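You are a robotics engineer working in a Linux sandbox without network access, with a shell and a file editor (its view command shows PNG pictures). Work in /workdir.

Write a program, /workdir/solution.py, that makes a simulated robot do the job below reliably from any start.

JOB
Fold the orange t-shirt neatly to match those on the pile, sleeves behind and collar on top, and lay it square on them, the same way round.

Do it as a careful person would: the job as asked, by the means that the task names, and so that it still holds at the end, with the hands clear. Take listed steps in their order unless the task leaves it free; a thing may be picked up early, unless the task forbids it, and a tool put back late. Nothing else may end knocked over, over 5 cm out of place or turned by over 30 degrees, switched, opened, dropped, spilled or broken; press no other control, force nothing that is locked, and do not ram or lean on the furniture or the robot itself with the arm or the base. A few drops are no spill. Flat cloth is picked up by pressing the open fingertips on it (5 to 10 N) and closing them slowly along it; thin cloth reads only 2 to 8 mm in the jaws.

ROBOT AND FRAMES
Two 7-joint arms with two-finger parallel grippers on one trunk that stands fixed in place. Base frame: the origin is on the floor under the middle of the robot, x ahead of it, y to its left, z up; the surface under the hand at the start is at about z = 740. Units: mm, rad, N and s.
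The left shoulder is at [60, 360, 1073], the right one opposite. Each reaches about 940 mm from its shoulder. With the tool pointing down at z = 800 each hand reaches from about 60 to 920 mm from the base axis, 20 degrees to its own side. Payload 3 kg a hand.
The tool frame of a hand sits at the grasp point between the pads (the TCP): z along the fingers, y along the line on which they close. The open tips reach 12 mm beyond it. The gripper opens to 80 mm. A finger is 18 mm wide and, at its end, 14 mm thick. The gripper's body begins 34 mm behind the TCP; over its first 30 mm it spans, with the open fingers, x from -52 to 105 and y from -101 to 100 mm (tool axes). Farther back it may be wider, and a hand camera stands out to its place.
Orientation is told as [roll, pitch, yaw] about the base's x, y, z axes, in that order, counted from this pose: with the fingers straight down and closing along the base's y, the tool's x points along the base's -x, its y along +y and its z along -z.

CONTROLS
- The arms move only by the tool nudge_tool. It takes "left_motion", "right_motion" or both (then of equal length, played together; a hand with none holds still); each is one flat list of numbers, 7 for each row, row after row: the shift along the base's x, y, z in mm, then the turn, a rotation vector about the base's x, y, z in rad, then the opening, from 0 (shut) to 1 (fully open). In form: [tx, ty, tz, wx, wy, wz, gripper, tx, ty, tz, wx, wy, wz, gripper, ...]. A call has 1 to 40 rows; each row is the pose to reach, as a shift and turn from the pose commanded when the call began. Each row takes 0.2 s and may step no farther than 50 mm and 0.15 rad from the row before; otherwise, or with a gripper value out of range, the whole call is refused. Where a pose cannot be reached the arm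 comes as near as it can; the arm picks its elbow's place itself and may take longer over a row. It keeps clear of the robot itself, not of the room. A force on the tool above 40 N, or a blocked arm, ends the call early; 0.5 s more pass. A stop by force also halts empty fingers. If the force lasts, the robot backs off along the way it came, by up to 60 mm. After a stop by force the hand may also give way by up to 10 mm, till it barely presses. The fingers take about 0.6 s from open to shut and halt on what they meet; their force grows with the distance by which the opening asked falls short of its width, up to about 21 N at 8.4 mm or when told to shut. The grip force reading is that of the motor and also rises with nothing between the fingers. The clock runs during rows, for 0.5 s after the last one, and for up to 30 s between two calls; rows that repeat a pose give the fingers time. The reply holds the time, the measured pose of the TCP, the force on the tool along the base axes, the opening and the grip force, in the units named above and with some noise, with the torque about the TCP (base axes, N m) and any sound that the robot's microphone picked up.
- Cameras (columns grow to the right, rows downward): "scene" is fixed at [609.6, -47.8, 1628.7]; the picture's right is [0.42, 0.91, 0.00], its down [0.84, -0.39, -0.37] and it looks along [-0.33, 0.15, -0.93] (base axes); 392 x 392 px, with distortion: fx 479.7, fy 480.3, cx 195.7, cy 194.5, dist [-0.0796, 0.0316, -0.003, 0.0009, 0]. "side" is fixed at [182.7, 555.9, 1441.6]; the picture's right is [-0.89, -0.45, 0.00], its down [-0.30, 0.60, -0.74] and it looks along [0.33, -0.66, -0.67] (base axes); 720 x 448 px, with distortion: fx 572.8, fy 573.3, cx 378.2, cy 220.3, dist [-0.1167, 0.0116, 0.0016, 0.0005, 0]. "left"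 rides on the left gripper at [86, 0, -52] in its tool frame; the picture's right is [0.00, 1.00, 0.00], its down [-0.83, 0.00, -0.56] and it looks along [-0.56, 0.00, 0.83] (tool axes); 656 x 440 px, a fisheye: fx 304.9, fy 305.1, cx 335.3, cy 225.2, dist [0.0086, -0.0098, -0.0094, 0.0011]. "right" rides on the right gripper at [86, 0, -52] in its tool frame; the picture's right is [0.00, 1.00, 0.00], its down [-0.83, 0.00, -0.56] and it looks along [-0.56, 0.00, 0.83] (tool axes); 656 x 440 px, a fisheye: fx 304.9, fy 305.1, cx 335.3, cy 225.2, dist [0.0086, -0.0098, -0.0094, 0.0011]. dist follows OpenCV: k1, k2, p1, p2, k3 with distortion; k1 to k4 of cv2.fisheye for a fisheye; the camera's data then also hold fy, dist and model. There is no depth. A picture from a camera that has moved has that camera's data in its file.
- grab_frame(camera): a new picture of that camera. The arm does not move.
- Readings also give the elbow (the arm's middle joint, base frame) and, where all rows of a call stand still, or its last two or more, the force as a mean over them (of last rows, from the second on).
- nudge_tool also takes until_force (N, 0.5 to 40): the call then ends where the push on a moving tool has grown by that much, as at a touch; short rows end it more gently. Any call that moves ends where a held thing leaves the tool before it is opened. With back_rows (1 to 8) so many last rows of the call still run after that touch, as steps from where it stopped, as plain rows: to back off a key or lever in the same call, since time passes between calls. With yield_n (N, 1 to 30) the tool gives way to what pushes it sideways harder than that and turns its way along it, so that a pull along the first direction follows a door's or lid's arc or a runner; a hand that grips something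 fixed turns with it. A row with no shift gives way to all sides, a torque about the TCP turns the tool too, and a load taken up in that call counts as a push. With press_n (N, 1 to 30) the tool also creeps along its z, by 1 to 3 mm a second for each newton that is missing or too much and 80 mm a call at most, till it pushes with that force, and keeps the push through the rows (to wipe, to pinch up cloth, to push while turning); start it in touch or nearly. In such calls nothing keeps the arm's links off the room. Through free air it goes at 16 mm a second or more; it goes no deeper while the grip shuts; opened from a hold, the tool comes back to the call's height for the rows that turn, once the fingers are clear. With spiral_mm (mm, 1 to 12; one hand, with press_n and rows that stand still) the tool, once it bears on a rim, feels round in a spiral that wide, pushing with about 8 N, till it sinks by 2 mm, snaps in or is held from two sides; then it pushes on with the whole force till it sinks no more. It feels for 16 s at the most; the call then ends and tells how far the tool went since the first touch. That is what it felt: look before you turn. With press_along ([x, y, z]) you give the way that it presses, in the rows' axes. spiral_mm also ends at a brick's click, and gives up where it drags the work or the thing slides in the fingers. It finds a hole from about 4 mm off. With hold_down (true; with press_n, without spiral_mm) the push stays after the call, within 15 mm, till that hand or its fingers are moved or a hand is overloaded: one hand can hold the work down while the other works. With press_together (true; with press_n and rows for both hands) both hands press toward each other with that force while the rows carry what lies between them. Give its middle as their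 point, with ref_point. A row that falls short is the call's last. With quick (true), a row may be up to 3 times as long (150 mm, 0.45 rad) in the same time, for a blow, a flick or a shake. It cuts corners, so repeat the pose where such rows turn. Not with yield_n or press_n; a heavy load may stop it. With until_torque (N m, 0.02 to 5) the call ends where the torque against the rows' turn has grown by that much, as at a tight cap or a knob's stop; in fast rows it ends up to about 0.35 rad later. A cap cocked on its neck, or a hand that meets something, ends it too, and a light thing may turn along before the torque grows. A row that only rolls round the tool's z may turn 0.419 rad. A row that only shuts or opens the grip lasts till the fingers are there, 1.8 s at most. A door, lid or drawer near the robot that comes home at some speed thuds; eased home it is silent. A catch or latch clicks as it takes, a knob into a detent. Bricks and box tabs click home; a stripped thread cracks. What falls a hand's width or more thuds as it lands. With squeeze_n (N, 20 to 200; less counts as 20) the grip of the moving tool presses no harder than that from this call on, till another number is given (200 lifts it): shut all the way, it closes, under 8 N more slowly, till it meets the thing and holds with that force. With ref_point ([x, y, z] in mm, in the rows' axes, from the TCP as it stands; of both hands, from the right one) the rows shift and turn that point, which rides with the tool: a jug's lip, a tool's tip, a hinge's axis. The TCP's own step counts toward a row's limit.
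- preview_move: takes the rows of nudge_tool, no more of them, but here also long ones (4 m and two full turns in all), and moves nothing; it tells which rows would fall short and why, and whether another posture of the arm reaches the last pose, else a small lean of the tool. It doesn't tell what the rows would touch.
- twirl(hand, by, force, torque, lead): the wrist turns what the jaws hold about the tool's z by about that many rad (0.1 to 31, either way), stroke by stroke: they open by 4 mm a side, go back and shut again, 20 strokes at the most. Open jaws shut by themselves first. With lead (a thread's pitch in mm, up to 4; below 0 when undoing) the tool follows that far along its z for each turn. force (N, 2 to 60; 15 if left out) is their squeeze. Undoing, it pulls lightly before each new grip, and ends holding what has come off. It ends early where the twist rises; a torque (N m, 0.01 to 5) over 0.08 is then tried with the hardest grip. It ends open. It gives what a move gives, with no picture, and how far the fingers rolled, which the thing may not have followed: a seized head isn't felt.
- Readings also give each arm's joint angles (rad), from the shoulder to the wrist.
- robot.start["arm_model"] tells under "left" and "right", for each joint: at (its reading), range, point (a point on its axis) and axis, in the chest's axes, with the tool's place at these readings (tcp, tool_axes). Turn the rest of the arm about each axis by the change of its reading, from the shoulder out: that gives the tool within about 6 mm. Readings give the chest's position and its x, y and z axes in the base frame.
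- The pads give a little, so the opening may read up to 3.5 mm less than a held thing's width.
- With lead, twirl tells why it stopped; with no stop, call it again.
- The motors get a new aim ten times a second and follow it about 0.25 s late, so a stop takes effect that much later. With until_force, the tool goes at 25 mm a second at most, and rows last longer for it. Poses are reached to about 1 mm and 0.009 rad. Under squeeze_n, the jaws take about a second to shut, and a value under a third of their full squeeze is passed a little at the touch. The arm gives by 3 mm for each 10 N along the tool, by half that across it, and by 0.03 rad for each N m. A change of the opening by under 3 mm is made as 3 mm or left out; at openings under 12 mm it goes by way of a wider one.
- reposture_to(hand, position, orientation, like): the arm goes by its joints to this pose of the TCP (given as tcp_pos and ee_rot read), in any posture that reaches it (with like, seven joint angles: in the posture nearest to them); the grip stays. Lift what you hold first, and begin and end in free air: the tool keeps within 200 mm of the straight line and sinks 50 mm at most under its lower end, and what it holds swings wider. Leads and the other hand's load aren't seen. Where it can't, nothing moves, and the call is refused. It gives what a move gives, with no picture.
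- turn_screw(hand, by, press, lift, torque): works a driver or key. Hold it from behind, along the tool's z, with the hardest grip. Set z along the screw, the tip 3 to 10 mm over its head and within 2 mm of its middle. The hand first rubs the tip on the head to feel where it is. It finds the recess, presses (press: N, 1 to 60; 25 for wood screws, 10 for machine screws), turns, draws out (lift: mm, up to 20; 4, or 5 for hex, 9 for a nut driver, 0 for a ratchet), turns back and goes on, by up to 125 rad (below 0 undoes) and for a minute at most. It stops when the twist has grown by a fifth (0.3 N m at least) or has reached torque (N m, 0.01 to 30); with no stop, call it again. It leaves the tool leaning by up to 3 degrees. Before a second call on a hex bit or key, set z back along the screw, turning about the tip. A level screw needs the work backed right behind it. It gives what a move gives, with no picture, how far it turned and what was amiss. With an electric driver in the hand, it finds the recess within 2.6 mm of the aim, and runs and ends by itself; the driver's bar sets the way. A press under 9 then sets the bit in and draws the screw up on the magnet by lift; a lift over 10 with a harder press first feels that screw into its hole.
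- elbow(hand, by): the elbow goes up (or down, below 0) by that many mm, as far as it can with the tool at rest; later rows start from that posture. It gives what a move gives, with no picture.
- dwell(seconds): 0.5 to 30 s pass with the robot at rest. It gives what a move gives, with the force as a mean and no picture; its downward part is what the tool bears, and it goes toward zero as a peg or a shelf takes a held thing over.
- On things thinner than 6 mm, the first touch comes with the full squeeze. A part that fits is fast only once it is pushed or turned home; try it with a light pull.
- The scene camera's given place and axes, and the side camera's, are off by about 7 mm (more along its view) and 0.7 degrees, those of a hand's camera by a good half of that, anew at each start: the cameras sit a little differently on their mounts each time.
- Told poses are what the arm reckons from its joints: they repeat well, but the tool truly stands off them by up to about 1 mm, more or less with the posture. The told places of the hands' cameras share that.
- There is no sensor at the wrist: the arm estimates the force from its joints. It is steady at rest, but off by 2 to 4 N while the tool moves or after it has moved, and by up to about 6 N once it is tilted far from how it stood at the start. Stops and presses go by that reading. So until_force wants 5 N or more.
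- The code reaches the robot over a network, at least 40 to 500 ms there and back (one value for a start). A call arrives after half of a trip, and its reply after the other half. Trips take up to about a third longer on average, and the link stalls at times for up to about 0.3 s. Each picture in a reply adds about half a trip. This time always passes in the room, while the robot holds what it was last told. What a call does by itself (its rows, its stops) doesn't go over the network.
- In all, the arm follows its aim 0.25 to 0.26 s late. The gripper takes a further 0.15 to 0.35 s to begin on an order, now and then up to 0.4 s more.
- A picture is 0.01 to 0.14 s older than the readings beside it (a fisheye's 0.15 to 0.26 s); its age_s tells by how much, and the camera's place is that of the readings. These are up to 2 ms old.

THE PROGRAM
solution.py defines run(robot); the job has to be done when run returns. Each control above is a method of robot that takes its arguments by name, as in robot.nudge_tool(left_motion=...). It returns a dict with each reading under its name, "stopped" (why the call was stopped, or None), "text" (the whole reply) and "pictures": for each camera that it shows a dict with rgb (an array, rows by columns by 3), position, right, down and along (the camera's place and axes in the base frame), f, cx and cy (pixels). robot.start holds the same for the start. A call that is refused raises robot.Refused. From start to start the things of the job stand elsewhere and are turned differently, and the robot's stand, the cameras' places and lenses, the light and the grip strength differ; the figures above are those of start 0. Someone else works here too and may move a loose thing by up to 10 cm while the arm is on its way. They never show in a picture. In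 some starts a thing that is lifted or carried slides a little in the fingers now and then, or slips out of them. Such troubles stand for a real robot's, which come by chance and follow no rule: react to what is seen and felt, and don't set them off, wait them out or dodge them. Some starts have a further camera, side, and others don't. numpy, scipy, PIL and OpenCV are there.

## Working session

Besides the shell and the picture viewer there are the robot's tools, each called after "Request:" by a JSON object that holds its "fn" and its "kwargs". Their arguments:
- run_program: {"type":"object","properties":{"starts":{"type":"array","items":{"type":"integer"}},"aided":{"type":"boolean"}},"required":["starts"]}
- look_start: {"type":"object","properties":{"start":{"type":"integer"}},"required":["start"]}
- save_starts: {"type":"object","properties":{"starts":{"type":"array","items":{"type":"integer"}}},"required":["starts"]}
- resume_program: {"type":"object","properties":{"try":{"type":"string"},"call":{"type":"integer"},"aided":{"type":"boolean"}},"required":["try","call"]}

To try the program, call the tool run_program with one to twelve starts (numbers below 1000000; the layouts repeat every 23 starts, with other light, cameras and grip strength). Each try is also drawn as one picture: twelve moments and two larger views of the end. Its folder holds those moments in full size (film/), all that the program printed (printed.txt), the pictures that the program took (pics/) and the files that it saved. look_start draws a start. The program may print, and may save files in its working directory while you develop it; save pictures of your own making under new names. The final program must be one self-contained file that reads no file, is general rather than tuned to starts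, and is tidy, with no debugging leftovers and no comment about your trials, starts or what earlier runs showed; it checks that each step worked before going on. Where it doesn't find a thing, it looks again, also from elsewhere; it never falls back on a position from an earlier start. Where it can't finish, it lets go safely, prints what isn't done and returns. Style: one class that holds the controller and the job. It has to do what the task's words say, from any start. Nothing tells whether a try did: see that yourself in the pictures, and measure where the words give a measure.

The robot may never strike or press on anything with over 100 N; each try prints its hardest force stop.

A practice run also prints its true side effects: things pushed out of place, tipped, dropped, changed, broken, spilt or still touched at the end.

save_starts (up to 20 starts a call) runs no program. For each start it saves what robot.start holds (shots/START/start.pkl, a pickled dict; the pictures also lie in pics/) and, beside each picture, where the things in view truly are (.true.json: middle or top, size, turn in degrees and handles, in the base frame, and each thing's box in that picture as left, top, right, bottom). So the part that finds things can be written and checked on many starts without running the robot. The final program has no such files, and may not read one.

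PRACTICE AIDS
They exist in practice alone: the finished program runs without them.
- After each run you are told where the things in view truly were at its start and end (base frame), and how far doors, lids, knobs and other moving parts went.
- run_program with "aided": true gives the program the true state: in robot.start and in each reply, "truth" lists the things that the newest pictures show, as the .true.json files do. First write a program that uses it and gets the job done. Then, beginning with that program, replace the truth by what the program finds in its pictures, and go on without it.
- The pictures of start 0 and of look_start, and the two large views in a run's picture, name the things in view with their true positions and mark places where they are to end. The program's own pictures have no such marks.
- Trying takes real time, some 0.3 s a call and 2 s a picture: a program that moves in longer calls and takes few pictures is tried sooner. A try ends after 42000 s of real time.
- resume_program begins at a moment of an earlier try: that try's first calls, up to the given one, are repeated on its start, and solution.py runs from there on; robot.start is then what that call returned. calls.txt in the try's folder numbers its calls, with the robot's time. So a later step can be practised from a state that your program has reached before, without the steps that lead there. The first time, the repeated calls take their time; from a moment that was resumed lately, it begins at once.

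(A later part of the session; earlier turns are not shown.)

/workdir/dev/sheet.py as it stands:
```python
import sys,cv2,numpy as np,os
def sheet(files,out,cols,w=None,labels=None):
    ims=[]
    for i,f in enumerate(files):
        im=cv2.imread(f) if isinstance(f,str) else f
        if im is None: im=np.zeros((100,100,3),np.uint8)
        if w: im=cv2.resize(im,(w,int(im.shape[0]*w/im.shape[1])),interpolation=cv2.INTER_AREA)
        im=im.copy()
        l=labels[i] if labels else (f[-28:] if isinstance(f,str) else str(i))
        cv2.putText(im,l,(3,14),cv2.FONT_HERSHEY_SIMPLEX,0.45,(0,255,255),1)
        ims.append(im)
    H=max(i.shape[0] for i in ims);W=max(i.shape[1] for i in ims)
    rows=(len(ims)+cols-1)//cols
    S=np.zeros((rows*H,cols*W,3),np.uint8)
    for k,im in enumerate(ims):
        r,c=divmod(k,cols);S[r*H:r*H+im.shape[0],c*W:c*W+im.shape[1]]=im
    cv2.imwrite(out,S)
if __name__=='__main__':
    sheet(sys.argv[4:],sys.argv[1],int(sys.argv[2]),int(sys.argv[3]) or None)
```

```bash
cd /workdir; cat > dev/geo.py <<'E'
import numpy as np,cv2,json,pickle
def project(p,P):
    P=np.asarray(P,float); d=P-np.asarray(p['position'])
    x=d@np.asarray(p['right']);y=d@np.asarray(p['down']);z=d@np.asarray(p['along'])
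    k=p['dist']
    if p['model']=='fisheye':
        r=np.hypot(x,y)+1e-9;t=np.arctan2(r,z);t2=t*t
        td=t*(1+t2*(k[0]+t2*(k[1]+t2*(k[2]+t2*k[3]))))
        u=x/r*td;v=y/r*td; ok=t<1.15
    else:
        zz=np.maximum(z,1e-6);a=x/zz;b=y/zz;r2=a*a+b*b;g=1+r2*(k[0]+r2*(k[1]+r2*k[4]))
        u=a*g+2*k[2]*a*b+k[3]*(r2+2*a*a);v=b*g+k[2]*(r2+2*b*b)+2*k[3]*a*b; ok=(z>0)&(r2<1.2)
    return np.where(ok,p['f']*u+p['cx'],-9),np.where(ok,p['fy']*v+p['cy'],-9)
def top(p,z,x0=150,x1=900,y0=-650,y1=500,s=1.0):
    xs=np.arange(x1,x0,-s);ys=np.arange(y1,y0,-s)
    X,Y=np.meshgrid(xs,ys,indexing='ij')
    u,v=project(p,np.stack([X,Y,np.full_like(X,z)],-1))
    return cv2.remap(p['rgb'],u.astype(np.float32),v.astype(np.float32),cv2.INTER_CUBIC)
def grid(im,x1,y1,s,step=50):
    im=im.copy();H,W=im.shape[:2]
    for x in range(int(x1//step*step),int(x1-H*s),-step):
        r=int(round((x1-x)/s));cv2.line(im,(0,r),(8,r),(255,255,255),1);cv2.putText(im,str(x),(10,r+4),0,0.35,(255,255,255),1)
        for y in range(int(y1//step*step),int(y1-W*s),-step):
            cv2.circle(im,(int(round((y1-y)/s)),r),1,(0,255,255),-1)
    for y in range(int(y1//step*step),int(y1-W*s),-step):
        c=int(round((y1-y)/s));cv2.putText(im,str(y),(c-12,12),0,0.35,(255,255,255),1)
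    return im
def load(f):
    p=json.load(open(f[:-4]+'.json'));p['rgb']=cv2.imread(f)[...,::-1].copy();return p
def start(i): return pickle.load(open(f'/workdir/shots/{i}/start.pkl','rb'))
E
cd dev; python3 -c "
from geo import *
s=start(1)
a=top(s['pictures']['right'],742,300,880,-520,430,0.6)
cv2.imwrite('t1.png',grid(a,880,430,0.6)[...,::-1])
s=start(6)
a=top(s['pictures']['scene'],742,280,820,-220,450,0.6)
cv2.imwrite('t2.png',grid(a,820,450,0.6)[...,::-1])
"
```

```text
(no output)
```

View /workdir/dev/t1.png

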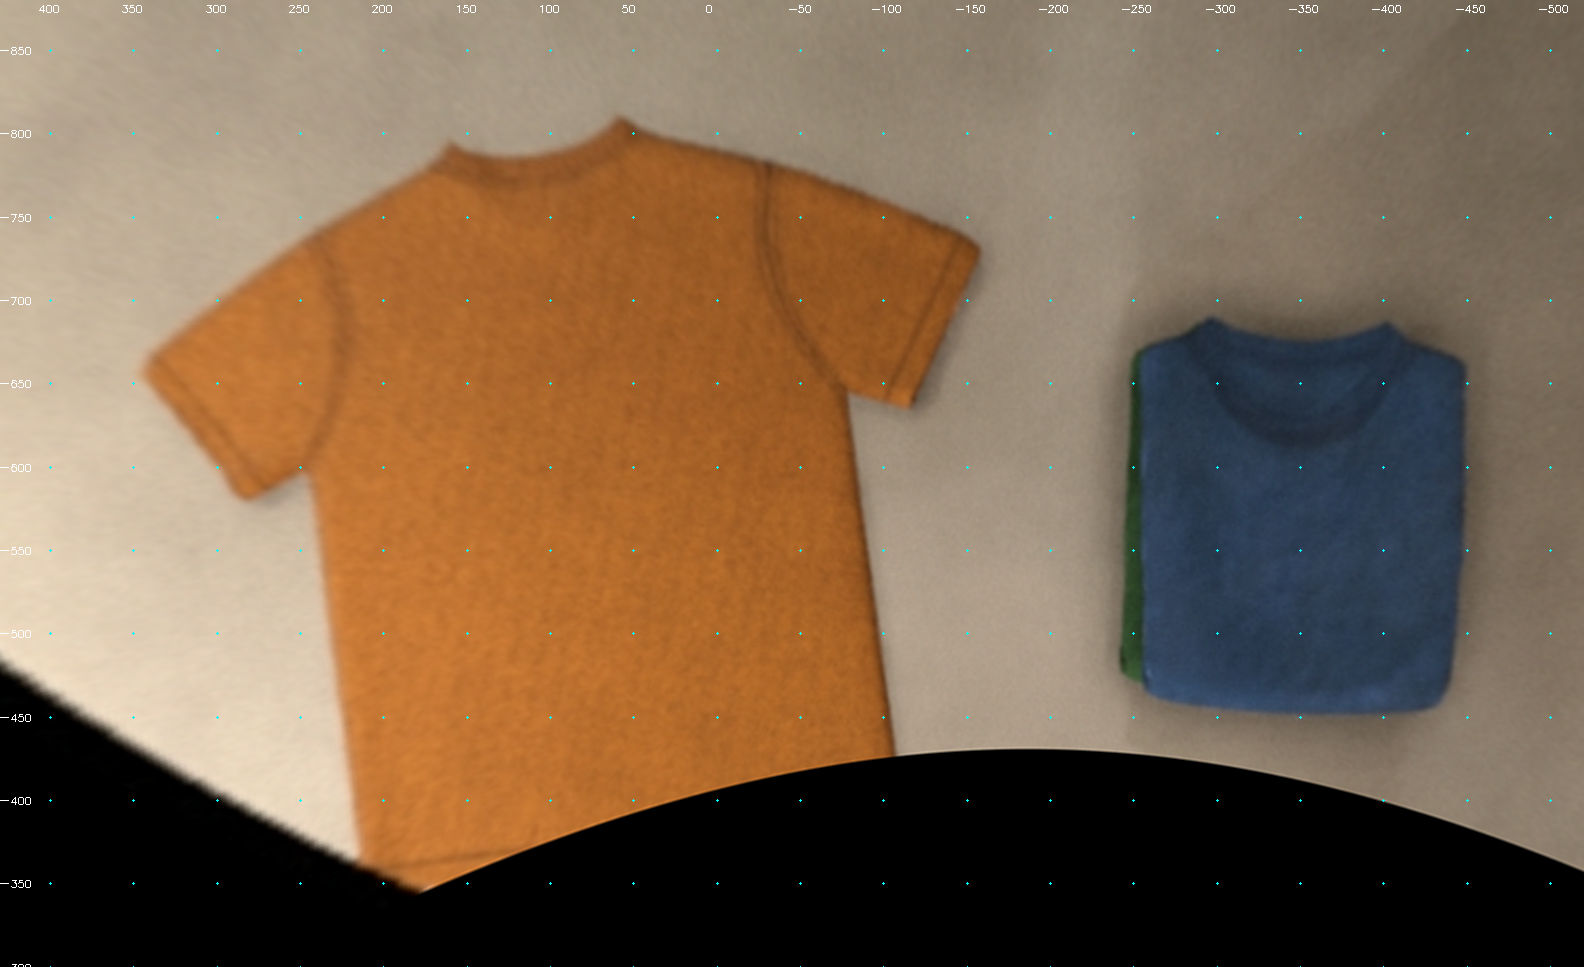

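View /workdir/dev/t2.png

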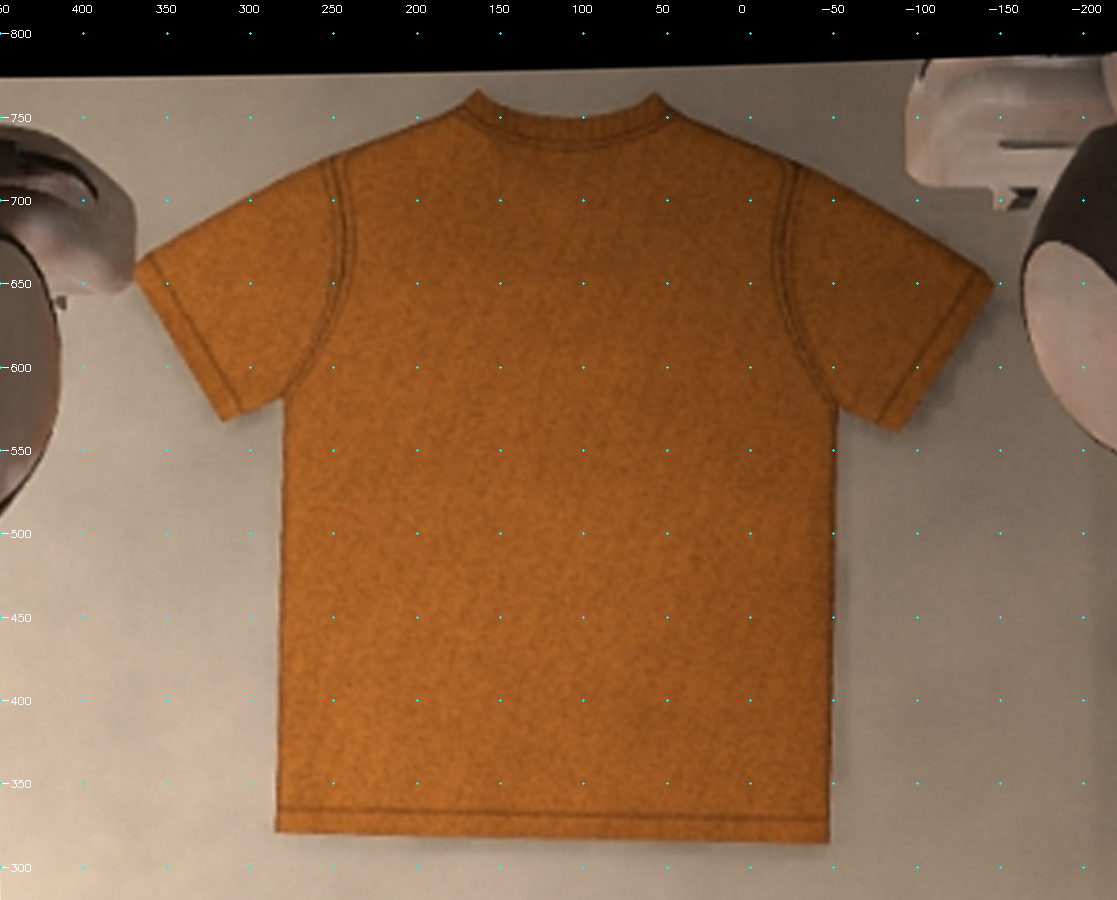

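```bash
cd /workdir; cat > dev/base.py <<'E'
import numpy as np, cv2, time
from scipy.spatial.transform import Rotation as Rot

DOWN = np.diag([-1.0, 1.0, -1.0])
HANDS = ('left', 'right')

def rz(a): return Rot.from_rotvec([0, 0, a])
def unit(a): return np.array([np.cos(a), np.sin(a), 0.0])

class Ctl:
    def __init__(s, robot):
        s.r = robot
        s.last = robot.start
        s.pos, s.rot, s.grip = {}, {}, {}
        for h in HANDS:
            s.sync(h); s.grip[h] = min(1.0, max(0.0, s.last[h + '_grip_width'] / 80))
            if s.last[h + '_grip_force'] > 8: s.grip[h] = 0.0
        s.n = 0
    def sync(s, h):
        s.pos[h] = np.array(s.last[h + '_tcp_pos'], float)
        s.rot[h] = Rot.from_euler('xyz', s.last[h + '_ee_rot'])
    def show(s, tag=''):
        L = s.last
        print(tag, 't=%.1f' % L['time'], L['stopped'], *['| %s %s r%s F%s w%.1f g%.1f' % (h[0], L[h + '_tcp_pos'], L[h + '_ee_rot'], L[h + '_wrist_force'], L[h + '_grip_width'], L[h + '_grip_force']) for h in HANDS if h + '_tcp_pos' in L])
    def play(s, paths, tag='', **kw):
        n = len(next(iter(paths.values())))
        for i in range(0, n, 40):
            args = {}
            for h, p in paths.items():
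                rows = []
                for P, R, g in p[i:i + 40]:
                    rows += list(P - s.pos[h]) + list((R * s.rot[h].inv()).as_rotvec()) + [g]
                args[h + '_motion'] = [float(v) for v in rows]
            s.last = s.r.nudge_tool(**args, **kw)
            for h, p in paths.items():
                s.pos[h], s.rot[h], s.grip[h] = p[i:i + 40][-1]
                if s.last['stopped'] or 'press_n' in kw or np.linalg.norm(s.pos[h] - s.last[h + '_tcp_pos']) > 8: s.sync(h)
            s.show(tag)
            if s.last['stopped']: break
        return s.last
    def line(s, h, P=None, R=None, g=None, n=None, step=45, frm=None):
        P0, R0, g0 = frm or (s.pos[h], s.rot[h], s.grip[h])
        P = P0 if P is None else np.array(P, float); R = R0 if R is None else R; g = g0 if g is None else g
        w = (R * R0.inv()).as_rotvec()
        n = n or max(1, int(np.ceil(max(np.linalg.norm(P - P0) / step, np.linalg.norm(w) / 0.14))))
        return [(P0 + (P - P0) * k / n, Rot.from_rotvec(w * k / n) * R0, g0 + (g - g0) * k / n) for k in range(1, n + 1)]
    def go(s, tag='', step=45, n=None, kw={}, **t):
        n = n or max(len(s.line(h, *a, step=step)) for h, a in t.items())
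        return s.play({h: s.line(h, *a, n=n) for h, a in t.items()}, tag, **kw)
    def snap(s, *cams):
        out = {}
        for c in cams:
            out[c] = s.r.grab_frame(camera=c)['pictures'][c]
        return out
E
cat > dev/e1.py <<'E'
def run(robot):
    c = Ctl(robot)
    T = {t['name']: t for t in robot.start['truth']} if isinstance(robot.start['truth'], list) else {t['name']: t for t in robot.start['truth']['things']}
    o = T['orange t-shirt']; k = np.array(o['own_corners'], float)
    O = (k[0] + k[1]) / 2; ax = np.array(o['neck']) - O; a = np.arctan2(ax[1], ax[0])
    U, V = unit(a), unit(a + np.pi / 2); O[2] = 0
    W = lambda u, v, z: O + u * U + v * V + np.array([0, 0, z])
    R = rz(a)
    ZT = 752
    A, B = (335, 225), (20, 160)
    c.go('above', left=(W(*A, 800), R, 0.5), right=(W(*B, 800), R, 0.5))
    print(c.last['text']); print(list(c.last['pictures']))
    c.go('near', left=(W(*A, 762),), right=(W(*B, 762),))
    c.go('press', n=6, kw=dict(press_n=7), left=(), right=())
    print(c.last['text'])
    c.snap('left', 'right')
    c.go('pinch', n=10, kw=dict(press_n=7), left=(None, None, 0), right=(None, None, 0))
    print(c.last['text'])
    c.snap('left', 'right', 'side')
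    F = 92
    def arc(p, t):
        r = p[1] - F - 6
        return (W(p[0], F + r * np.cos(t), 757 + 0.85 * r * np.sin(t) + 12 * t / np.pi), R, 0.0)
    ts = np.linspace(0, np.pi, 25)[1:]
    for part in (ts[:6], ts[6:12], ts[12:18], ts[18:]):
        c.play(dict(left=[arc(A, t) for t in part], right=[arc(B, t) for t in part]), 'arc')
        c.snap('side', 'scene')
    c.go('open', n=4, left=(None, None, 0.4), right=(None, None, 0.4))
    c.go('up', left=(c.pos['left'] + [0, 0, 80],), right=(c.pos['right'] + [0, 0, 80],))
    c.go('away', left=(W(200, 250, 1080), R, 1), right=(W(150, -100, 1080), R, 1))
    c.snap('side', 'scene', 'left', 'right')
    print(c.last['truth'])
E
cat dev/base.py dev/e1.py > solution.py
```

```text
(no output)
```

Request:
{"fn": "run_program", "kwargs": {"starts": [0], "aided": true}}

```text
start 0: the program ran to its end; ended at 38 s after 28 calls; force stops 0; side effects: none; picture: runs/003_start0/film.png
truly, at the start (base frame, mm): orange t-shirt middle [500.0, 109.0, 742.0], its own corners (two of the hem, then the upper outer ends) [[263.0, -50.0, 742.0], [274.0, 283.0, 742.0], [623.0, 358.0, 743.0], [607.0, -147.0, 743.0]], the middle of its top edge [703.0, 103.0, 742.0], 100% lying open; folded blue t-shirt middle [467.0, -339.0, 771.0], turned -69.0 degrees; folded green t-shirt middle [476.0, -331.0, 750.0], turned -71.0 degrees
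truly, at the end (base frame, mm): orange t-shirt middle [498.0, 83.0, 745.0], its own corners (two of the hem, then the upper outer ends) [[262.0, -32.0, 742.0], [271.0, 127.0, 757.0], [612.0, 81.0, 756.0], [606.0, -129.0, 742.0]], the middle of its top edge [701.0, 120.0, 742.0], 73% lying open
, -2.2, 6.3] w4.3 g4.3
time: 18.2
left_tcp_pos: [610.7, 330.3, 754.7]
left_ee_rot: [0.003, 0.001, -0.03]
left_wrist_force: [-1.2, 1.2, 7.0]
left_mean force: [-0.06, 0.32, 6.92]
left_wrist_torque: [-0.18, -0.03, -0.17]
left_grip_width: 3.8
left_grip_force: 21.1
left_joint angles: [0.024, 0.597, 0.026, 2.168, -0.051, 0.379, 0.061]
left_elbow: [306.2, 352.1, 1288.1]
right_tcp_pos: [293.4, 276.5, 754.7]
right_ee_rot: [-0.002, -0.002, -0.031]
right_wrist_force: [1.9, -2.2, 6.3]
right_mean force: [1.33, -3.19, 6.87]
right_wrist_torque: [0.11, 0.1, 0.07]
right_grip_width: 4.3
right_grip_force: 4.3
right_joint angles: [1.004, 0.876, 0.239, 1.63, -0.3, 0.672, 1.428]
right_elbow: [201.0, -100.9, 1214.0]
left joints allow a turn about the tool's z of: [4.363, -2.618]
right joints allow a turn about the tool's z of: [1.047, -5.411]
chest position: [-0.1, -0.2, 1073.0]
chest axes: [[1.0, 0.0, 0.0002], [0.0, 1.0, 0.0001], [-0.0002, -0.0001, 1.0]]
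arc t=20.4 None | l [608.8, 288.7, 834.2] r[-0.002, 0.0, -0.037] F[-0.1, 1.5, 0.1] w3.6 g21.5 | r [292.6, 250.2, 793.7] r[-0.002, 0.0, -0.031] F[1.2, -0.9, -0.9] w4.3 g4.3
arc t=22.5 None | l [606.1, 198.3, 868.9] r[-0.002, 0.0, -0.037] F[-0.3, 1.7, 2.5] w3.6 g20.8 | r [290.9, 206.7, 812.0] r[-0.002, 0.0, -0.031] F[1.5, -1.1, -0.6] w4.3 g4.5
arc t=24.6 None | l [602.7, 108.1, 840.0] r[-0.002, 0.0, -0.037] F[-0.2, 0.7, 2.4] w3.6 g20.6 | r [290.3, 163.2, 799.7] r[-0.002, 0.0, -0.031] F[0.8, -0.5, 1.4] w4.3 g4.5
arc t=26.7 None | l [601.7, 70.9, 767.5] r[-0.003, -0.005, -0.035] F[0.6, 0.0, 2.1] w3.6 g20.7 | r [289.1, 144.8, 765.5] r[-0.003, 0.0, -0.031] F[1.6, -0.9, 1.1] w4.3 g4.2
open t=34.2 None | l [601.9, 70.9, 766.5] r[-0.005, -0.004, -0.035] F[1.5, 0.1, 2.8] w31.7 g0.0 | r [289.1, 144.7, 765.6] r[-0.003, 0.0, -0.031] F[1.5, -0.7, 0.6] w31.4 g0.0
up t=35.2 None | l [602.3, 71.9, 846.4] r[-0.002, -0.002, -0.033] F[1.7, 0.5, 1.9] w31.7 g0.0 | r [289.4, 144.6, 845.6] r[-0.002, -0.002, -0.031] F[1.4, -1.3, 0.2] w31.4 g0.1
away t=37.6 None | l [475.7, 360.6, 1077.6] r[-0.007, -0.001, -0.037] F[0.9, 1.1, 1.5] w79.9 g0.1 | r [415.3, 10.5, 1076.1] r[0.005, 0.003, -0.03] F[0.7, 0.3, 1.1] w79.9 g0.1
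[{'name': 'orange t-shirt', 'centre': [498.0, 83.0, 745.0], 'corners': [[262.0, -32.0, 742.0], [606.0, -129.0, 742.0], [718.0, 174.0, 742.0], [270.0, 205.0, 743.0]], 'top_z': 770.0, 'own_corners': [[262.0, -32.0, 742.0], [271.0, 127.0, 757.0], [612.0, 81.0, 756.0], [606.0, -129.0, 742.0]], 'lies_open': 0.73, 'neck': [701.0, 120.0, 742.0]}]
```

```bash
cd /workdir; ls runs/003_start0 runs/003_start0/pics runs/003_start0/film; head -60 runs/003_start0/printed.txt; cat runs/003_start0/calls.txt | cut -c1-150
```

```text
runs/003_start0:
calls.txt
film
film.png
pics
printed.txt
solution.py

runs/003_start0/film:
00_0s.png
01_6s.png
02_18s.png
03_18s.png
04_21s.png
05_23s.png
06_25s.png
07_27s.png
08_34s.png
09_34s.png
10_38s.png
11_38s.png

runs/003_start0/pics:
000_left.json
000_left.png
000_right.json
000_right.png
000_scene.json
000_scene.png
000_side.json
000_side.png
005_left.json
005_left.png
006_right.json
006_right.png
009_left.json
009_left.png
010_right.json
010_right.png
011_side.json
011_side.png
013_side.json
013_side.png
014_scene.json
014_scene.png
016_side.json
016_side.png
017_scene.json
017_scene.png
019_side.json
019_side.png
020_scene.json
020_scene.png
022_side.json
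022_side.png
023_scene.json
023_scene.png
028_side.json
028_side.png
029_scene.json
029_scene.png
030_left.json
030_left.png
031_right.json
031_right.png
above t=4.0 None | l [610.5, 329.0, 800.6] r[-0.002, -0.004, -0.028] F[1.0, 0.1, 2.9] w40.1 g0.1 | r [294.1, 275.0, 800.4] r[-0.002, -0.002, -0.03] F[0.4, -0.8, 0.2] w39.8 g0.0
time: 4.0
left_tcp_pos: [610.5, 329.0, 800.6]
left_ee_rot: [-0.002, -0.004, -0.028]
left_wrist_force: [1.0, 0.1, 2.9]
left_wrist_torque: [-0.09, 0.29, -0.05]
left_grip_width: 40.1
left_grip_force: 0.1
left_joint angles: [0.012, 0.48, 0.042, 2.204, -0.037, 0.456, 0.052]
left_elbow: [279.0, 354.0, 1315.0]
right_tcp_pos: [294.1, 275.0, 800.4]
right_ee_rot: [-0.002, -0.002, -0.03]
right_wrist_force: [0.4, -0.8, 0.2]
right_wrist_torque: [-0.02, -0.04, -0.03]
right_grip_width: 39.8
right_grip_force: 0.0
right_joint angles: [0.981, 0.78, 0.265, 1.67, -0.284, 0.73, 1.417]
right_elbow: [197.1, -116.0, 1241.0]
left joints allow a turn about the tool's z of: [4.363, -2.618]
right joints allow a turn about the tool's z of: [1.047, -5.411]
chest position: [0.1, -0.2, 1073.0]
chest axes: [[1.0, 0.0001, 0.0], [-0.0001, 1.0, 0.0001], [0.0, -0.0001, 1.0]]
[]
near t=5.6 None | l [610.5, 330.3, 762.8] r[-0.002, -0.002, -0.028] F[0.3, 0.7, 2.9] w40.1 g0.1 | r [293.4, 276.0, 761.7] r[-0.002, -0.002, -0.03] F[0.7, -0.7, 1.0] w39.8 g0.0
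press t=7.4 None | l [610.7, 330.3, 756.1] r[-0.002, -0.004, -0.028] F[0.5, -1.3, 3.6] w40.1 g0.0 | r [293.2, 276.3, 754.7] r[-0.004, -0.002, -0.03] F[1.5, -1.1, 6.1] w40.1 g0.4
time: 7.4
left_tcp_pos: [610.7, 330.3, 756.1]
left_ee_rot: [-0.002, -0.004, -0.028]
left_wrist_force: [0.5, -1.3, 3.6]
left_mean force: [0.32, -0.11, 2.88]
left_wrist_torque: [0.14, 0.09, -0.09]
left_grip_width: 40.1
left_grip_force: 0.0
left_joint angles: [0.016, 0.592, 0.033, 2.173, -0.044, 0.375, 0.056]
left_elbow: [305.1, 354.1, 1289.0]
right_tcp_pos: [293.2, 276.3, 754.7]
right_ee_rot: [-0.004, -0.002, -0.03]
right_wrist_force: [1.5, -1.1, 6.1]
right_mean force: [1.09, -0.53, 3.12]
right_wrist_torque: [-0.09, 0.15, -0.04]
right_grip_width: 40.1
right_grip_force: 0.4
right_joint angles: [1.004, 0.876, 0.239, 1.63, -0.302, 0.674, 1.428]
right_elbow: [201.0, -100.9, 1214.0]
left joints allow a turn about the tool's z of: [4.363, -2.618]
right joints allow a turn about the tool's z of: [1.047, -5.411]
chest position: [0.1, -0.1, 1073.0]
chest axes: [[1.0, 0.0, 0.0], [0.0, 1.0, 0.0], [0.0, 0.0, 1.0]]
pinch t=18.2 None | l [610.7, 330.3, 754.7] r[0.003, 0.001, -0.03] F[-1.2, 1.2, 7.0] w3.8 g21.1 | r [293.4, 276.5, 754.7] r[-0.002, -0.002, -0.031] F[1.9, -2.2, 6.3] w4.3 g4.3
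time: 18.2
left_tcp_pos: [610.7, 330.3, 754.7]
left_ee_rot: [0.003, 0.001, -0.03]
left_wrist_force: [-1.2, 1.2, 7.0]
left_mean force: [-0.06, 0.32, 6.92]
left_wrist_torque: [-0.18, -0.03, -0.17]
left_grip_width: 3.8
left_grip_force: 21.1
left_joint angles: [0.024, 0.597, 0.026, 2.168, -0.051, 0.379, 0.061]
left_elbow: [306.2, 352.1, 1288.1]
right_tcp_pos: [293.4, 276.5, 754.7]
1 4.0 s nudge_tool
2 5.6 s nudge_tool
3 7.4 s nudge_tool
4 7.5 s grab_frame
5 7.6 s grab_frame
6 18.2 s nudge_tool
7 18.3 s grab_frame
8 18.4 s grab_frame
9 18.6 s grab_frame
10 20.4 s nudge_tool
11 20.5 s grab_frame
12 20.7 s grab_frame
13 22.5 s nudge_tool
14 22.6 s grab_frame
15 22.8 s grab_frame
16 24.6 s nudge_tool
17 24.7 s grab_frame
18 24.8 s grab_frame
19 26.7 s nudge_tool
20 26.8 s grab_frame
21 26.9 s grab_frame
22 34.2 s nudge_tool
23 35.2 s nudge_tool
24 37.6 s nudge_tool
25 37.7 s grab_frame
26 37.8 s grab_frame
27 38.0 s grab_frame
28 38.1 s grab_frame
```

View /workdir/runs/003_start0/film.png

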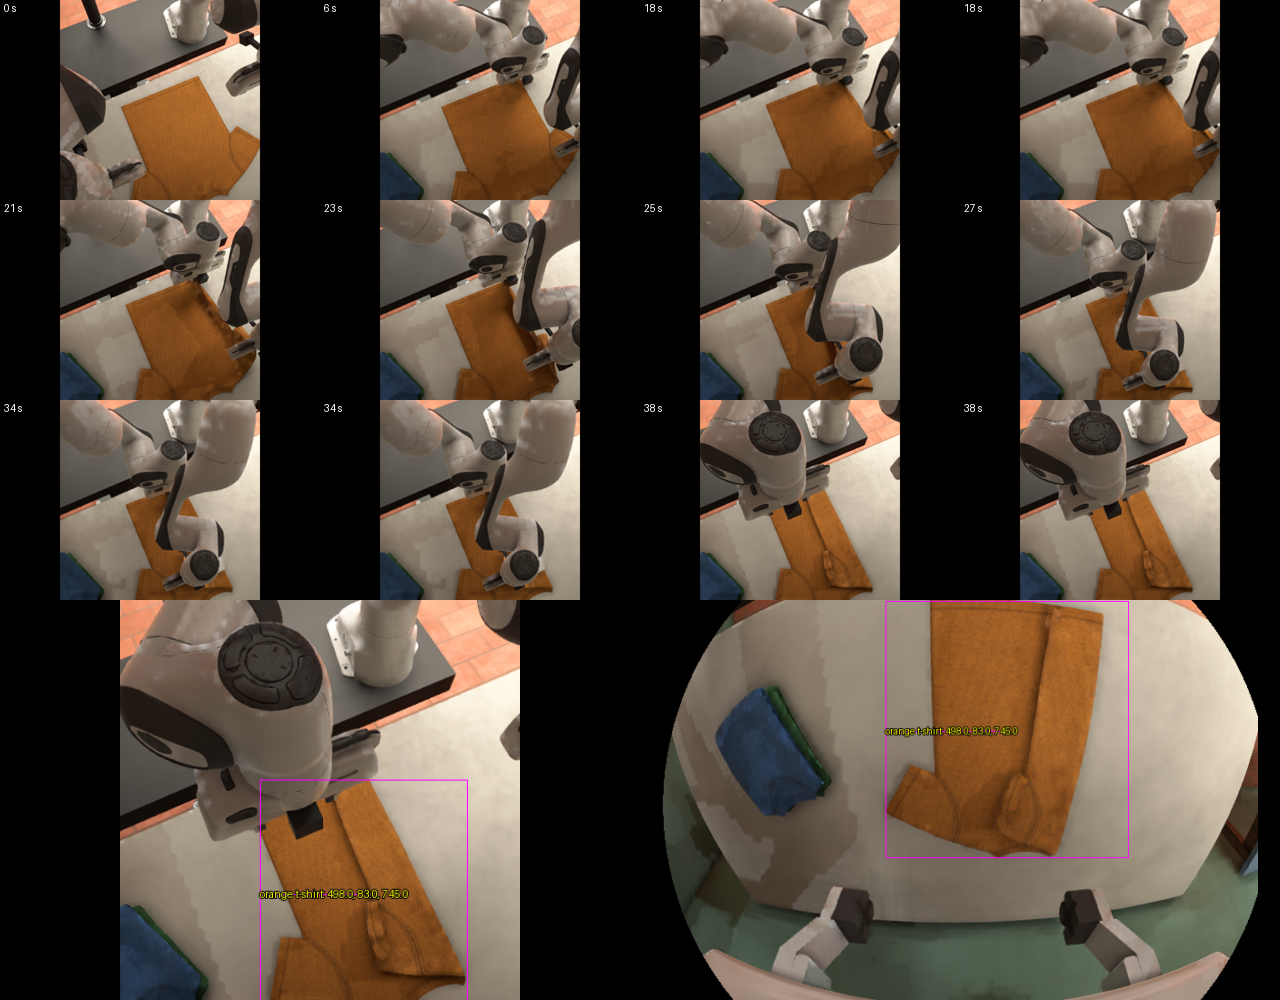

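```bash
cd /workdir; R=runs/003_start0/pics; ls -la --time-style=full-iso runs/003_start0 $R | head -30; python3 dev/sheet.py dev/s1.png 3 656 $R/005_left.png $R/009_left.png $R/011_side.png $R/006_right.png $R/010_right.png $R/013_side.png $R/016_side.png $R/019_side.png $R/028_side.png; cd dev; python3 -c "
from geo import *
a=top(load('../$R/031_right.png'),745,230,760,-170,280,0.6)
b=top(load('../$R/030_left.png'),745,230,760,-170,280,0.6)
cv2.imwrite('t1.png',np.hstack([grid(a,760,280,0.6),grid(b,760,280,0.6)])[...,::-1])
"
```

```text
runs/003_start0:
total 1036
drwxr-xr-x 4 agent agent    4096 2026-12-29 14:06:06.392802842 +0000 .
drwxr-xr-x 3 agent agent    4096 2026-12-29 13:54:54.496833016 +0000 ..
-rw-r--r-- 1 agent agent     574 1970-01-01 00:00:00.000000000 +0000 calls.txt
drwxr-xr-x 2 agent agent    4096 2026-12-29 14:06:06.356802843 +0000 film
-rw-r--r-- 1 agent agent 1022073 1970-01-01 00:00:00.000000000 +0000 film.png
drwxr-xr-x 2 agent agent    4096 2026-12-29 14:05:46.171516692 +0000 pics
-rw-r--r-- 1 agent agent    4952 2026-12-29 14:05:46.204803748 +0000 printed.txt
-rw-r--r-- 1 agent agent    4271 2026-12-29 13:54:54.511008568 +0000 solution.py

runs/003_start0/pics:
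total 6720
drwxr-xr-x 2 agent agent   4096 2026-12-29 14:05:46.171516692 +0000 .
drwxr-xr-x 4 agent agent   4096 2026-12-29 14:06:06.392802842 +0000 ..
-rw-r--r-- 1 agent agent    270 1970-01-01 00:00:00.000000000 +0000 000_left.json
-rw-r--r-- 1 agent agent 316116 1970-01-01 00:00:00.000000000 +0000 000_left.png
-rw-r--r-- 1 agent agent    269 1970-01-01 00:00:00.000000000 +0000 000_right.json
-rw-r--r-- 1 agent agent 325811 1970-01-01 00:00:00.000000000 +0000 000_right.png
-rw-r--r-- 1 agent agent    271 1970-01-01 00:00:00.000000000 +0000 000_scene.json
-rw-r--r-- 1 agent agent 201151 1970-01-01 00:00:00.000000000 +0000 000_scene.png
-rw-r--r-- 1 agent agent    274 1970-01-01 00:00:00.000000000 +0000 000_side.json
-rw-r--r-- 1 agent agent 448764 1970-01-01 00:00:00.000000000 +0000 000_side.png
-rw-r--r-- 1 agent agent    272 1970-01-01 00:00:00.000000000 +0000 005_left.json
-rw-r--r-- 1 agent agent 287135 1970-01-01 00:00:00.000000000 +0000 005_left.png
-rw-r--r-- 1 agent agent    273 1970-01-01 00:00:00.000000000 +0000 006_right.json
-rw-r--r-- 1 agent agent 321419 1970-01-01 00:00:00.000000000 +0000 006_right.png
-rw-r--r-- 1 agent agent    270 1970-01-01 00:00:00.000000000 +0000 009_left.json
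-rw-r--r-- 1 agent agent 285034 1970-01-01 00:00:00.000000000 +0000 009_left.png
-rw-r--r-- 1 agent agent    274 1970-01-01 00:00:00.000000000 +0000 010_right.json
```

View /workdir/dev/s1.png

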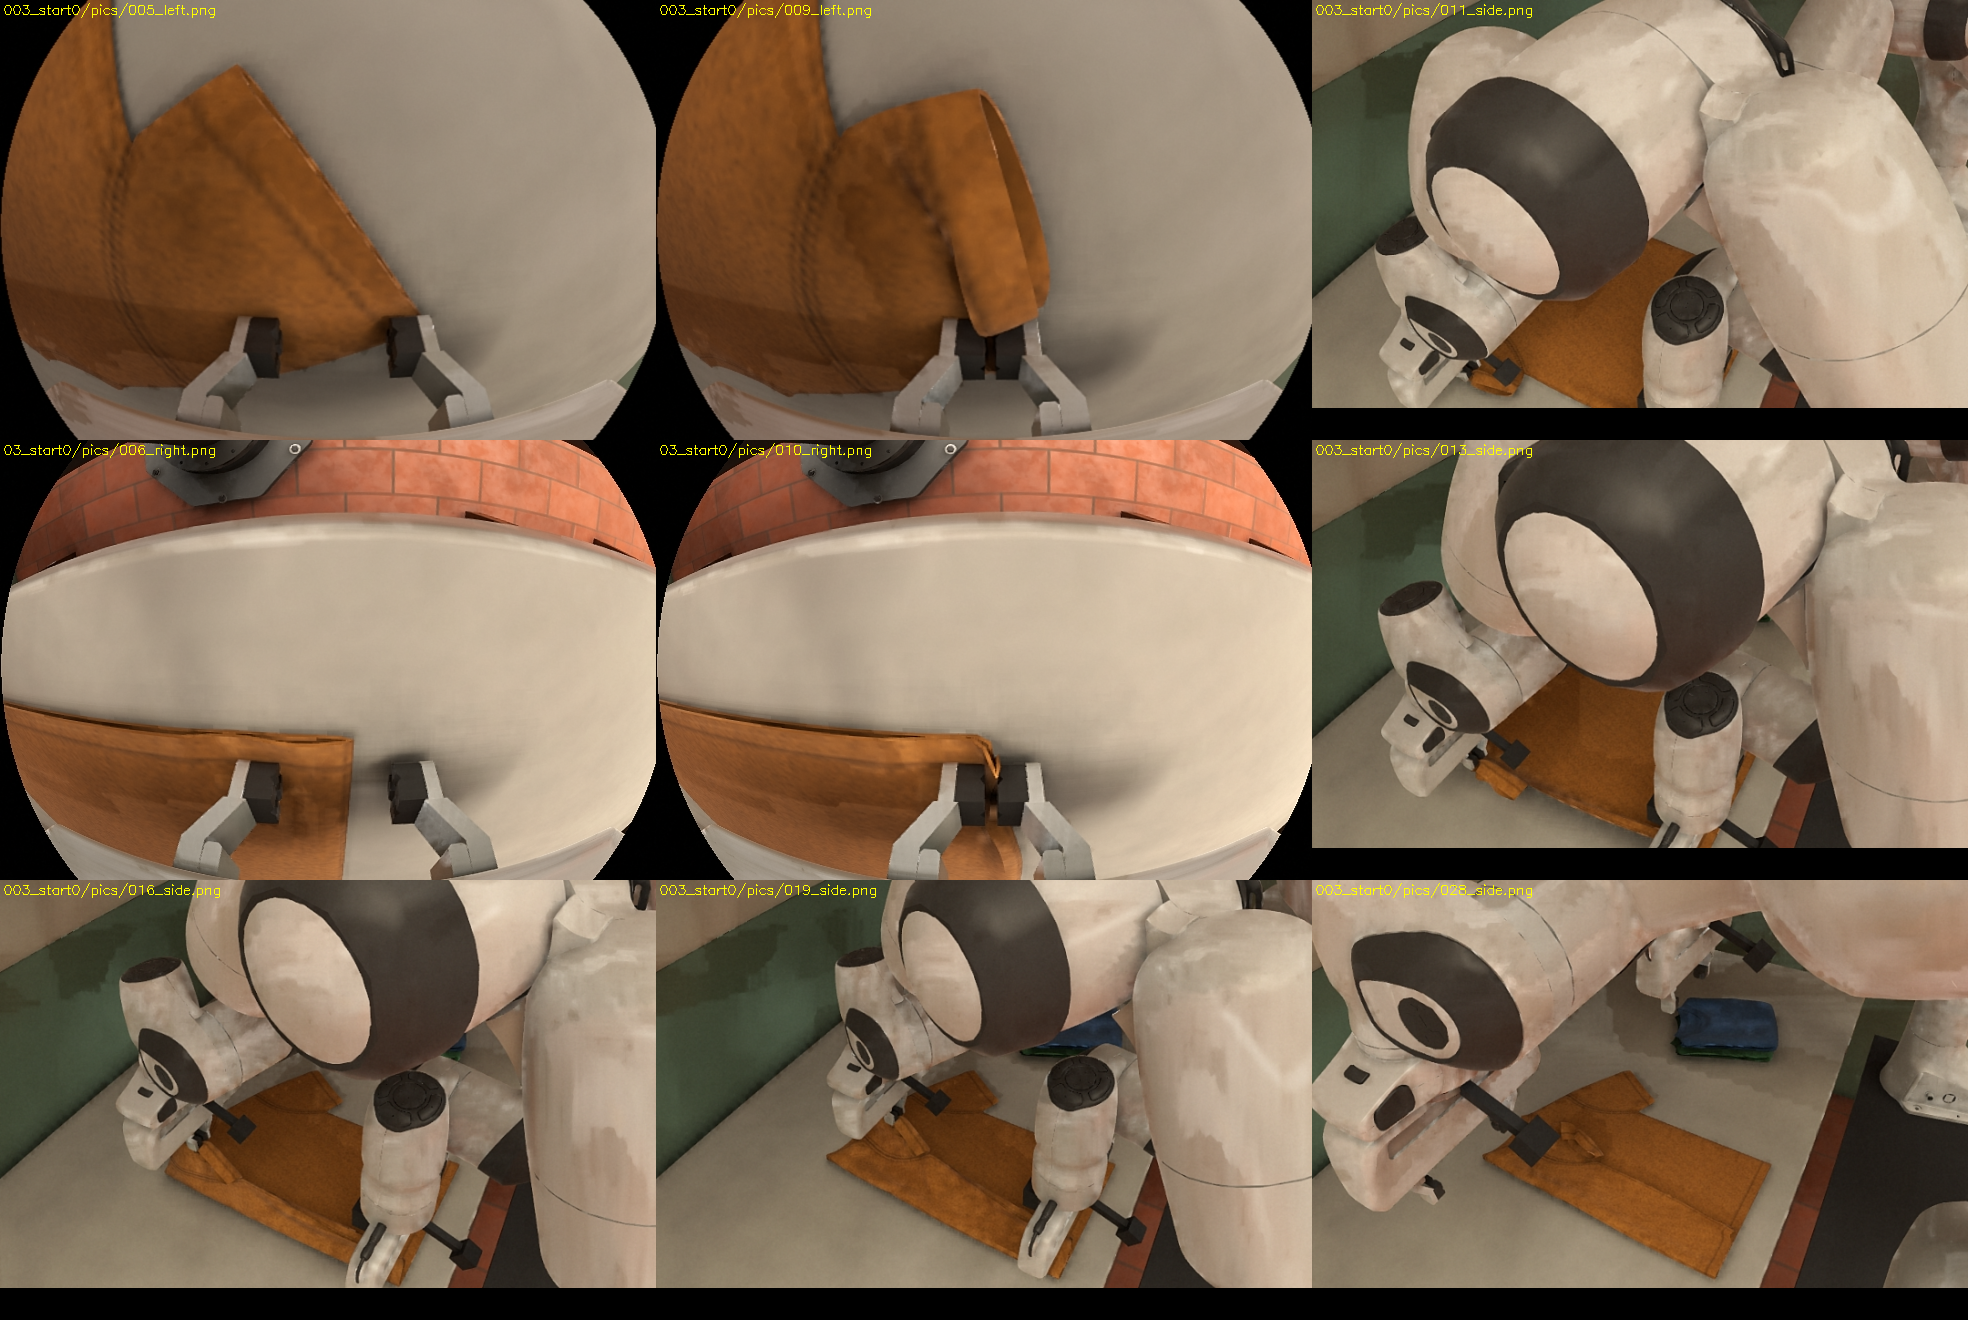

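View /workdir/dev/t1.png

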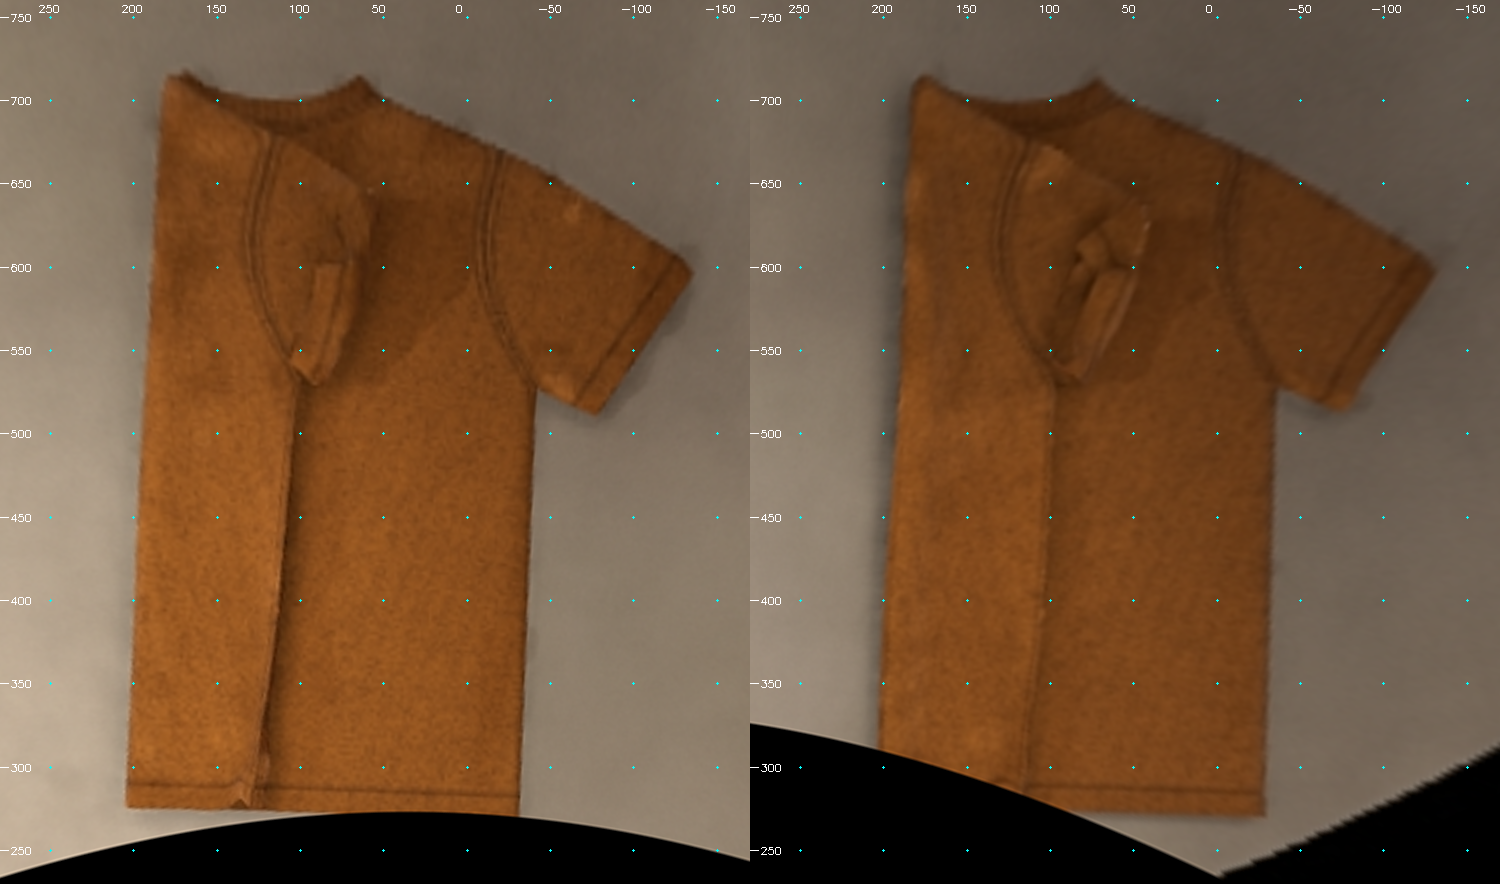

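```bash
cd /workdir/dev; cat > col.py <<'E'
from geo import *
import glob
def truth(i):
    d={}
    for f in glob.glob(f'/workdir/shots/{i}/pics/*.true.json'):
        for o in json.load(open(f))['things']: d[o['name']]=o
    return d
if __name__=='__main__':
  for i in range(23):
    s=start(i);T=truth(i)
    for cam in('left','right'):
        p=s['pictures'][cam];im=cv2.GaussianBlur(p['rgb'].astype(np.float32),(0,0),2)
        def col(P):
            u,v=project(p,P)
            if 0<=u<656 and 0<=v<440: return im[int(v),int(u)].round().astype(int).tolist()
        o=T['orange t-shirt'];n=np.array(o['neck']);b=np.array(T['folded blue t-shirt']['centre'])
        print(i,cam[0],'or',col(n-[80,0,0]),'tab',col(n+[70,0,0]),'blue',col(b+[60,0,10]),'tab2',col(b+[200,0,-30]))
E
python3 col.py; cd ..; python3 dev/sheet.py dev/s1.png 4 440 $(for i in 11 12 13 14 15 16 17 18 19 20 21 22; do echo shots/$i/pics/000_left.png; done)
```

```text
0 l or [130, 74, 30] tab [125, 111, 96] blue [41, 47, 60] tab2 [87, 73, 61]
0 r or [132, 75, 30] tab [129, 115, 97] blue [30, 39, 51] tab2 [93, 78, 64]
1 l or [142, 78, 31] tab [142, 123, 103] blue [46, 50, 61] tab2 [124, 103, 84]
1 r or [164, 97, 42] tab [164, 151, 131] blue [39, 54, 71] tab2 [133, 118, 99]
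2 l or [113, 71, 33] tab [41, 38, 34] blue None tab2 [97, 93, 81]
2 r or [112, 71, 32] tab [120, 119, 107] blue [26, 40, 57] tab2 [98, 96, 86]
3 l or [100, 69, 29] tab [100, 110, 98] blue None tab2 [94, 102, 91]
3 r or [96, 63, 25] tab [99, 104, 89] blue [28, 45, 61] tab2 [96, 99, 84]
4 l or [130, 76, 32] tab [132, 122, 109] blue None tab2 [100, 90, 78]
4 r or [128, 83, 41] tab [128, 127, 119] blue [30, 44, 64] tab2 [102, 100, 91]
5 l or [134, 80, 33] tab [138, 128, 111] blue [40, 50, 62] tab2 [98, 90, 76]
5 r or [148, 88, 39] tab [155, 144, 124] blue [33, 43, 58] tab2 [112, 101, 85]
6 l or [99, 59, 23] tab [84, 79, 67] blue None tab2 [82, 74, 63]
6 r or [146, 87, 37] tab [131, 120, 103] blue [35, 47, 63] tab2 [121, 108, 91]
7 l or [140, 88, 40] tab [123, 120, 108] blue [38, 49, 64] tab2 [101, 94, 81]
7 r or [152, 90, 37] tab [158, 145, 124] blue [38, 50, 67] tab2 [111, 97, 79]
8 l or [125, 77, 32] tab [125, 118, 103] blue [43, 54, 68] tab2 [107, 102, 87]
8 r or [144, 89, 39] tab [138, 133, 116] blue [35, 48, 64] tab2 [122, 117, 101]
9 l or [143, 90, 43] tab [141, 136, 129] blue [43, 55, 74] tab2 [100, 95, 88]
9 r or [128, 79, 38] tab [130, 125, 116] blue [29, 42, 61] tab2 [94, 88, 79]
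10 l or [151, 91, 40] tab [135, 127, 114] blue [1, 0, 1] tab2 [122, 113, 100]
10 r or [156, 95, 42] tab [143, 133, 116] blue [35, 50, 68] tab2 [127, 116, 99]
11 l or [117, 65, 25] tab [115, 101, 89] blue None tab2 [105, 90, 77]
11 r or [131, 74, 32] tab [126, 109, 96] blue None tab2 [121, 104, 91]
12 l or [140, 82, 33] tab [135, 123, 104] blue None tab2 [120, 108, 91]
12 r or [154, 94, 42] tab [143, 134, 116] blue [33, 46, 63] tab2 [138, 127, 110]
13 l or [112, 70, 30] tab [104, 103, 94] blue None tab2 None
13 r or [145, 86, 38] tab [138, 127, 110] blue [32, 44, 58] tab2 [124, 112, 96]
14 l or [142, 85, 35] tab [146, 137, 118] blue None tab2 [120, 110, 95]
14 r or [155, 95, 42] tab [151, 145, 123] blue [44, 63, 84] tab2 [127, 119, 101]
15 l or [179, 108, 46] tab [171, 158, 140] blue [52, 65, 84] tab2 [140, 127, 110]
15 r or [160, 95, 43] tab [153, 140, 125] blue [35, 47, 65] tab2 [132, 117, 102]
16 l or [137, 80, 32] tab [135, 124, 108] blue None tab2 [123, 111, 95]
16 r or [133, 81, 34] tab [135, 129, 113] blue [34, 50, 69] tab2 [114, 106, 91]
17 l or [118, 71, 28] tab [100, 95, 85] blue None tab2 None
17 r or [142, 91, 45] tab [127, 125, 114] blue [29, 43, 63] tab2 [110, 106, 98]
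18 l or [116, 69, 28] tab [118, 109, 92] blue [35, 41, 48] tab2 [85, 77, 63]
18 r or [113, 69, 30] tab [117, 111, 97] blue [26, 37, 51] tab2 [86, 79, 67]
19 l or [141, 90, 41] tab [134, 132, 124] blue [42, 57, 80] tab2 [101, 98, 91]
19 r or [156, 96, 45] tab [155, 147, 136] blue [34, 48, 69] tab2 [121, 112, 101]
20 l or [136, 83, 35] tab [142, 135, 119] blue None tab2 [1, 1, 1]
20 r or [147, 92, 43] tab [143, 137, 119] blue [28, 42, 58] tab2 [136, 128, 110]
21 l or [109, 68, 29] tab [43, 41, 36] blue None tab2 [101, 97, 84]
21 r or [152, 93, 42] tab [156, 147, 128] blue [38, 55, 75] tab2 [137, 127, 109]
22 l or [126, 80, 37] tab [122, 119, 109] blue [34, 43, 57] tab2 [78, 72, 62]
22 r or [172, 111, 54] tab [177, 175, 164] blue [35, 50, 70] tab2 [115, 109, 97]
```

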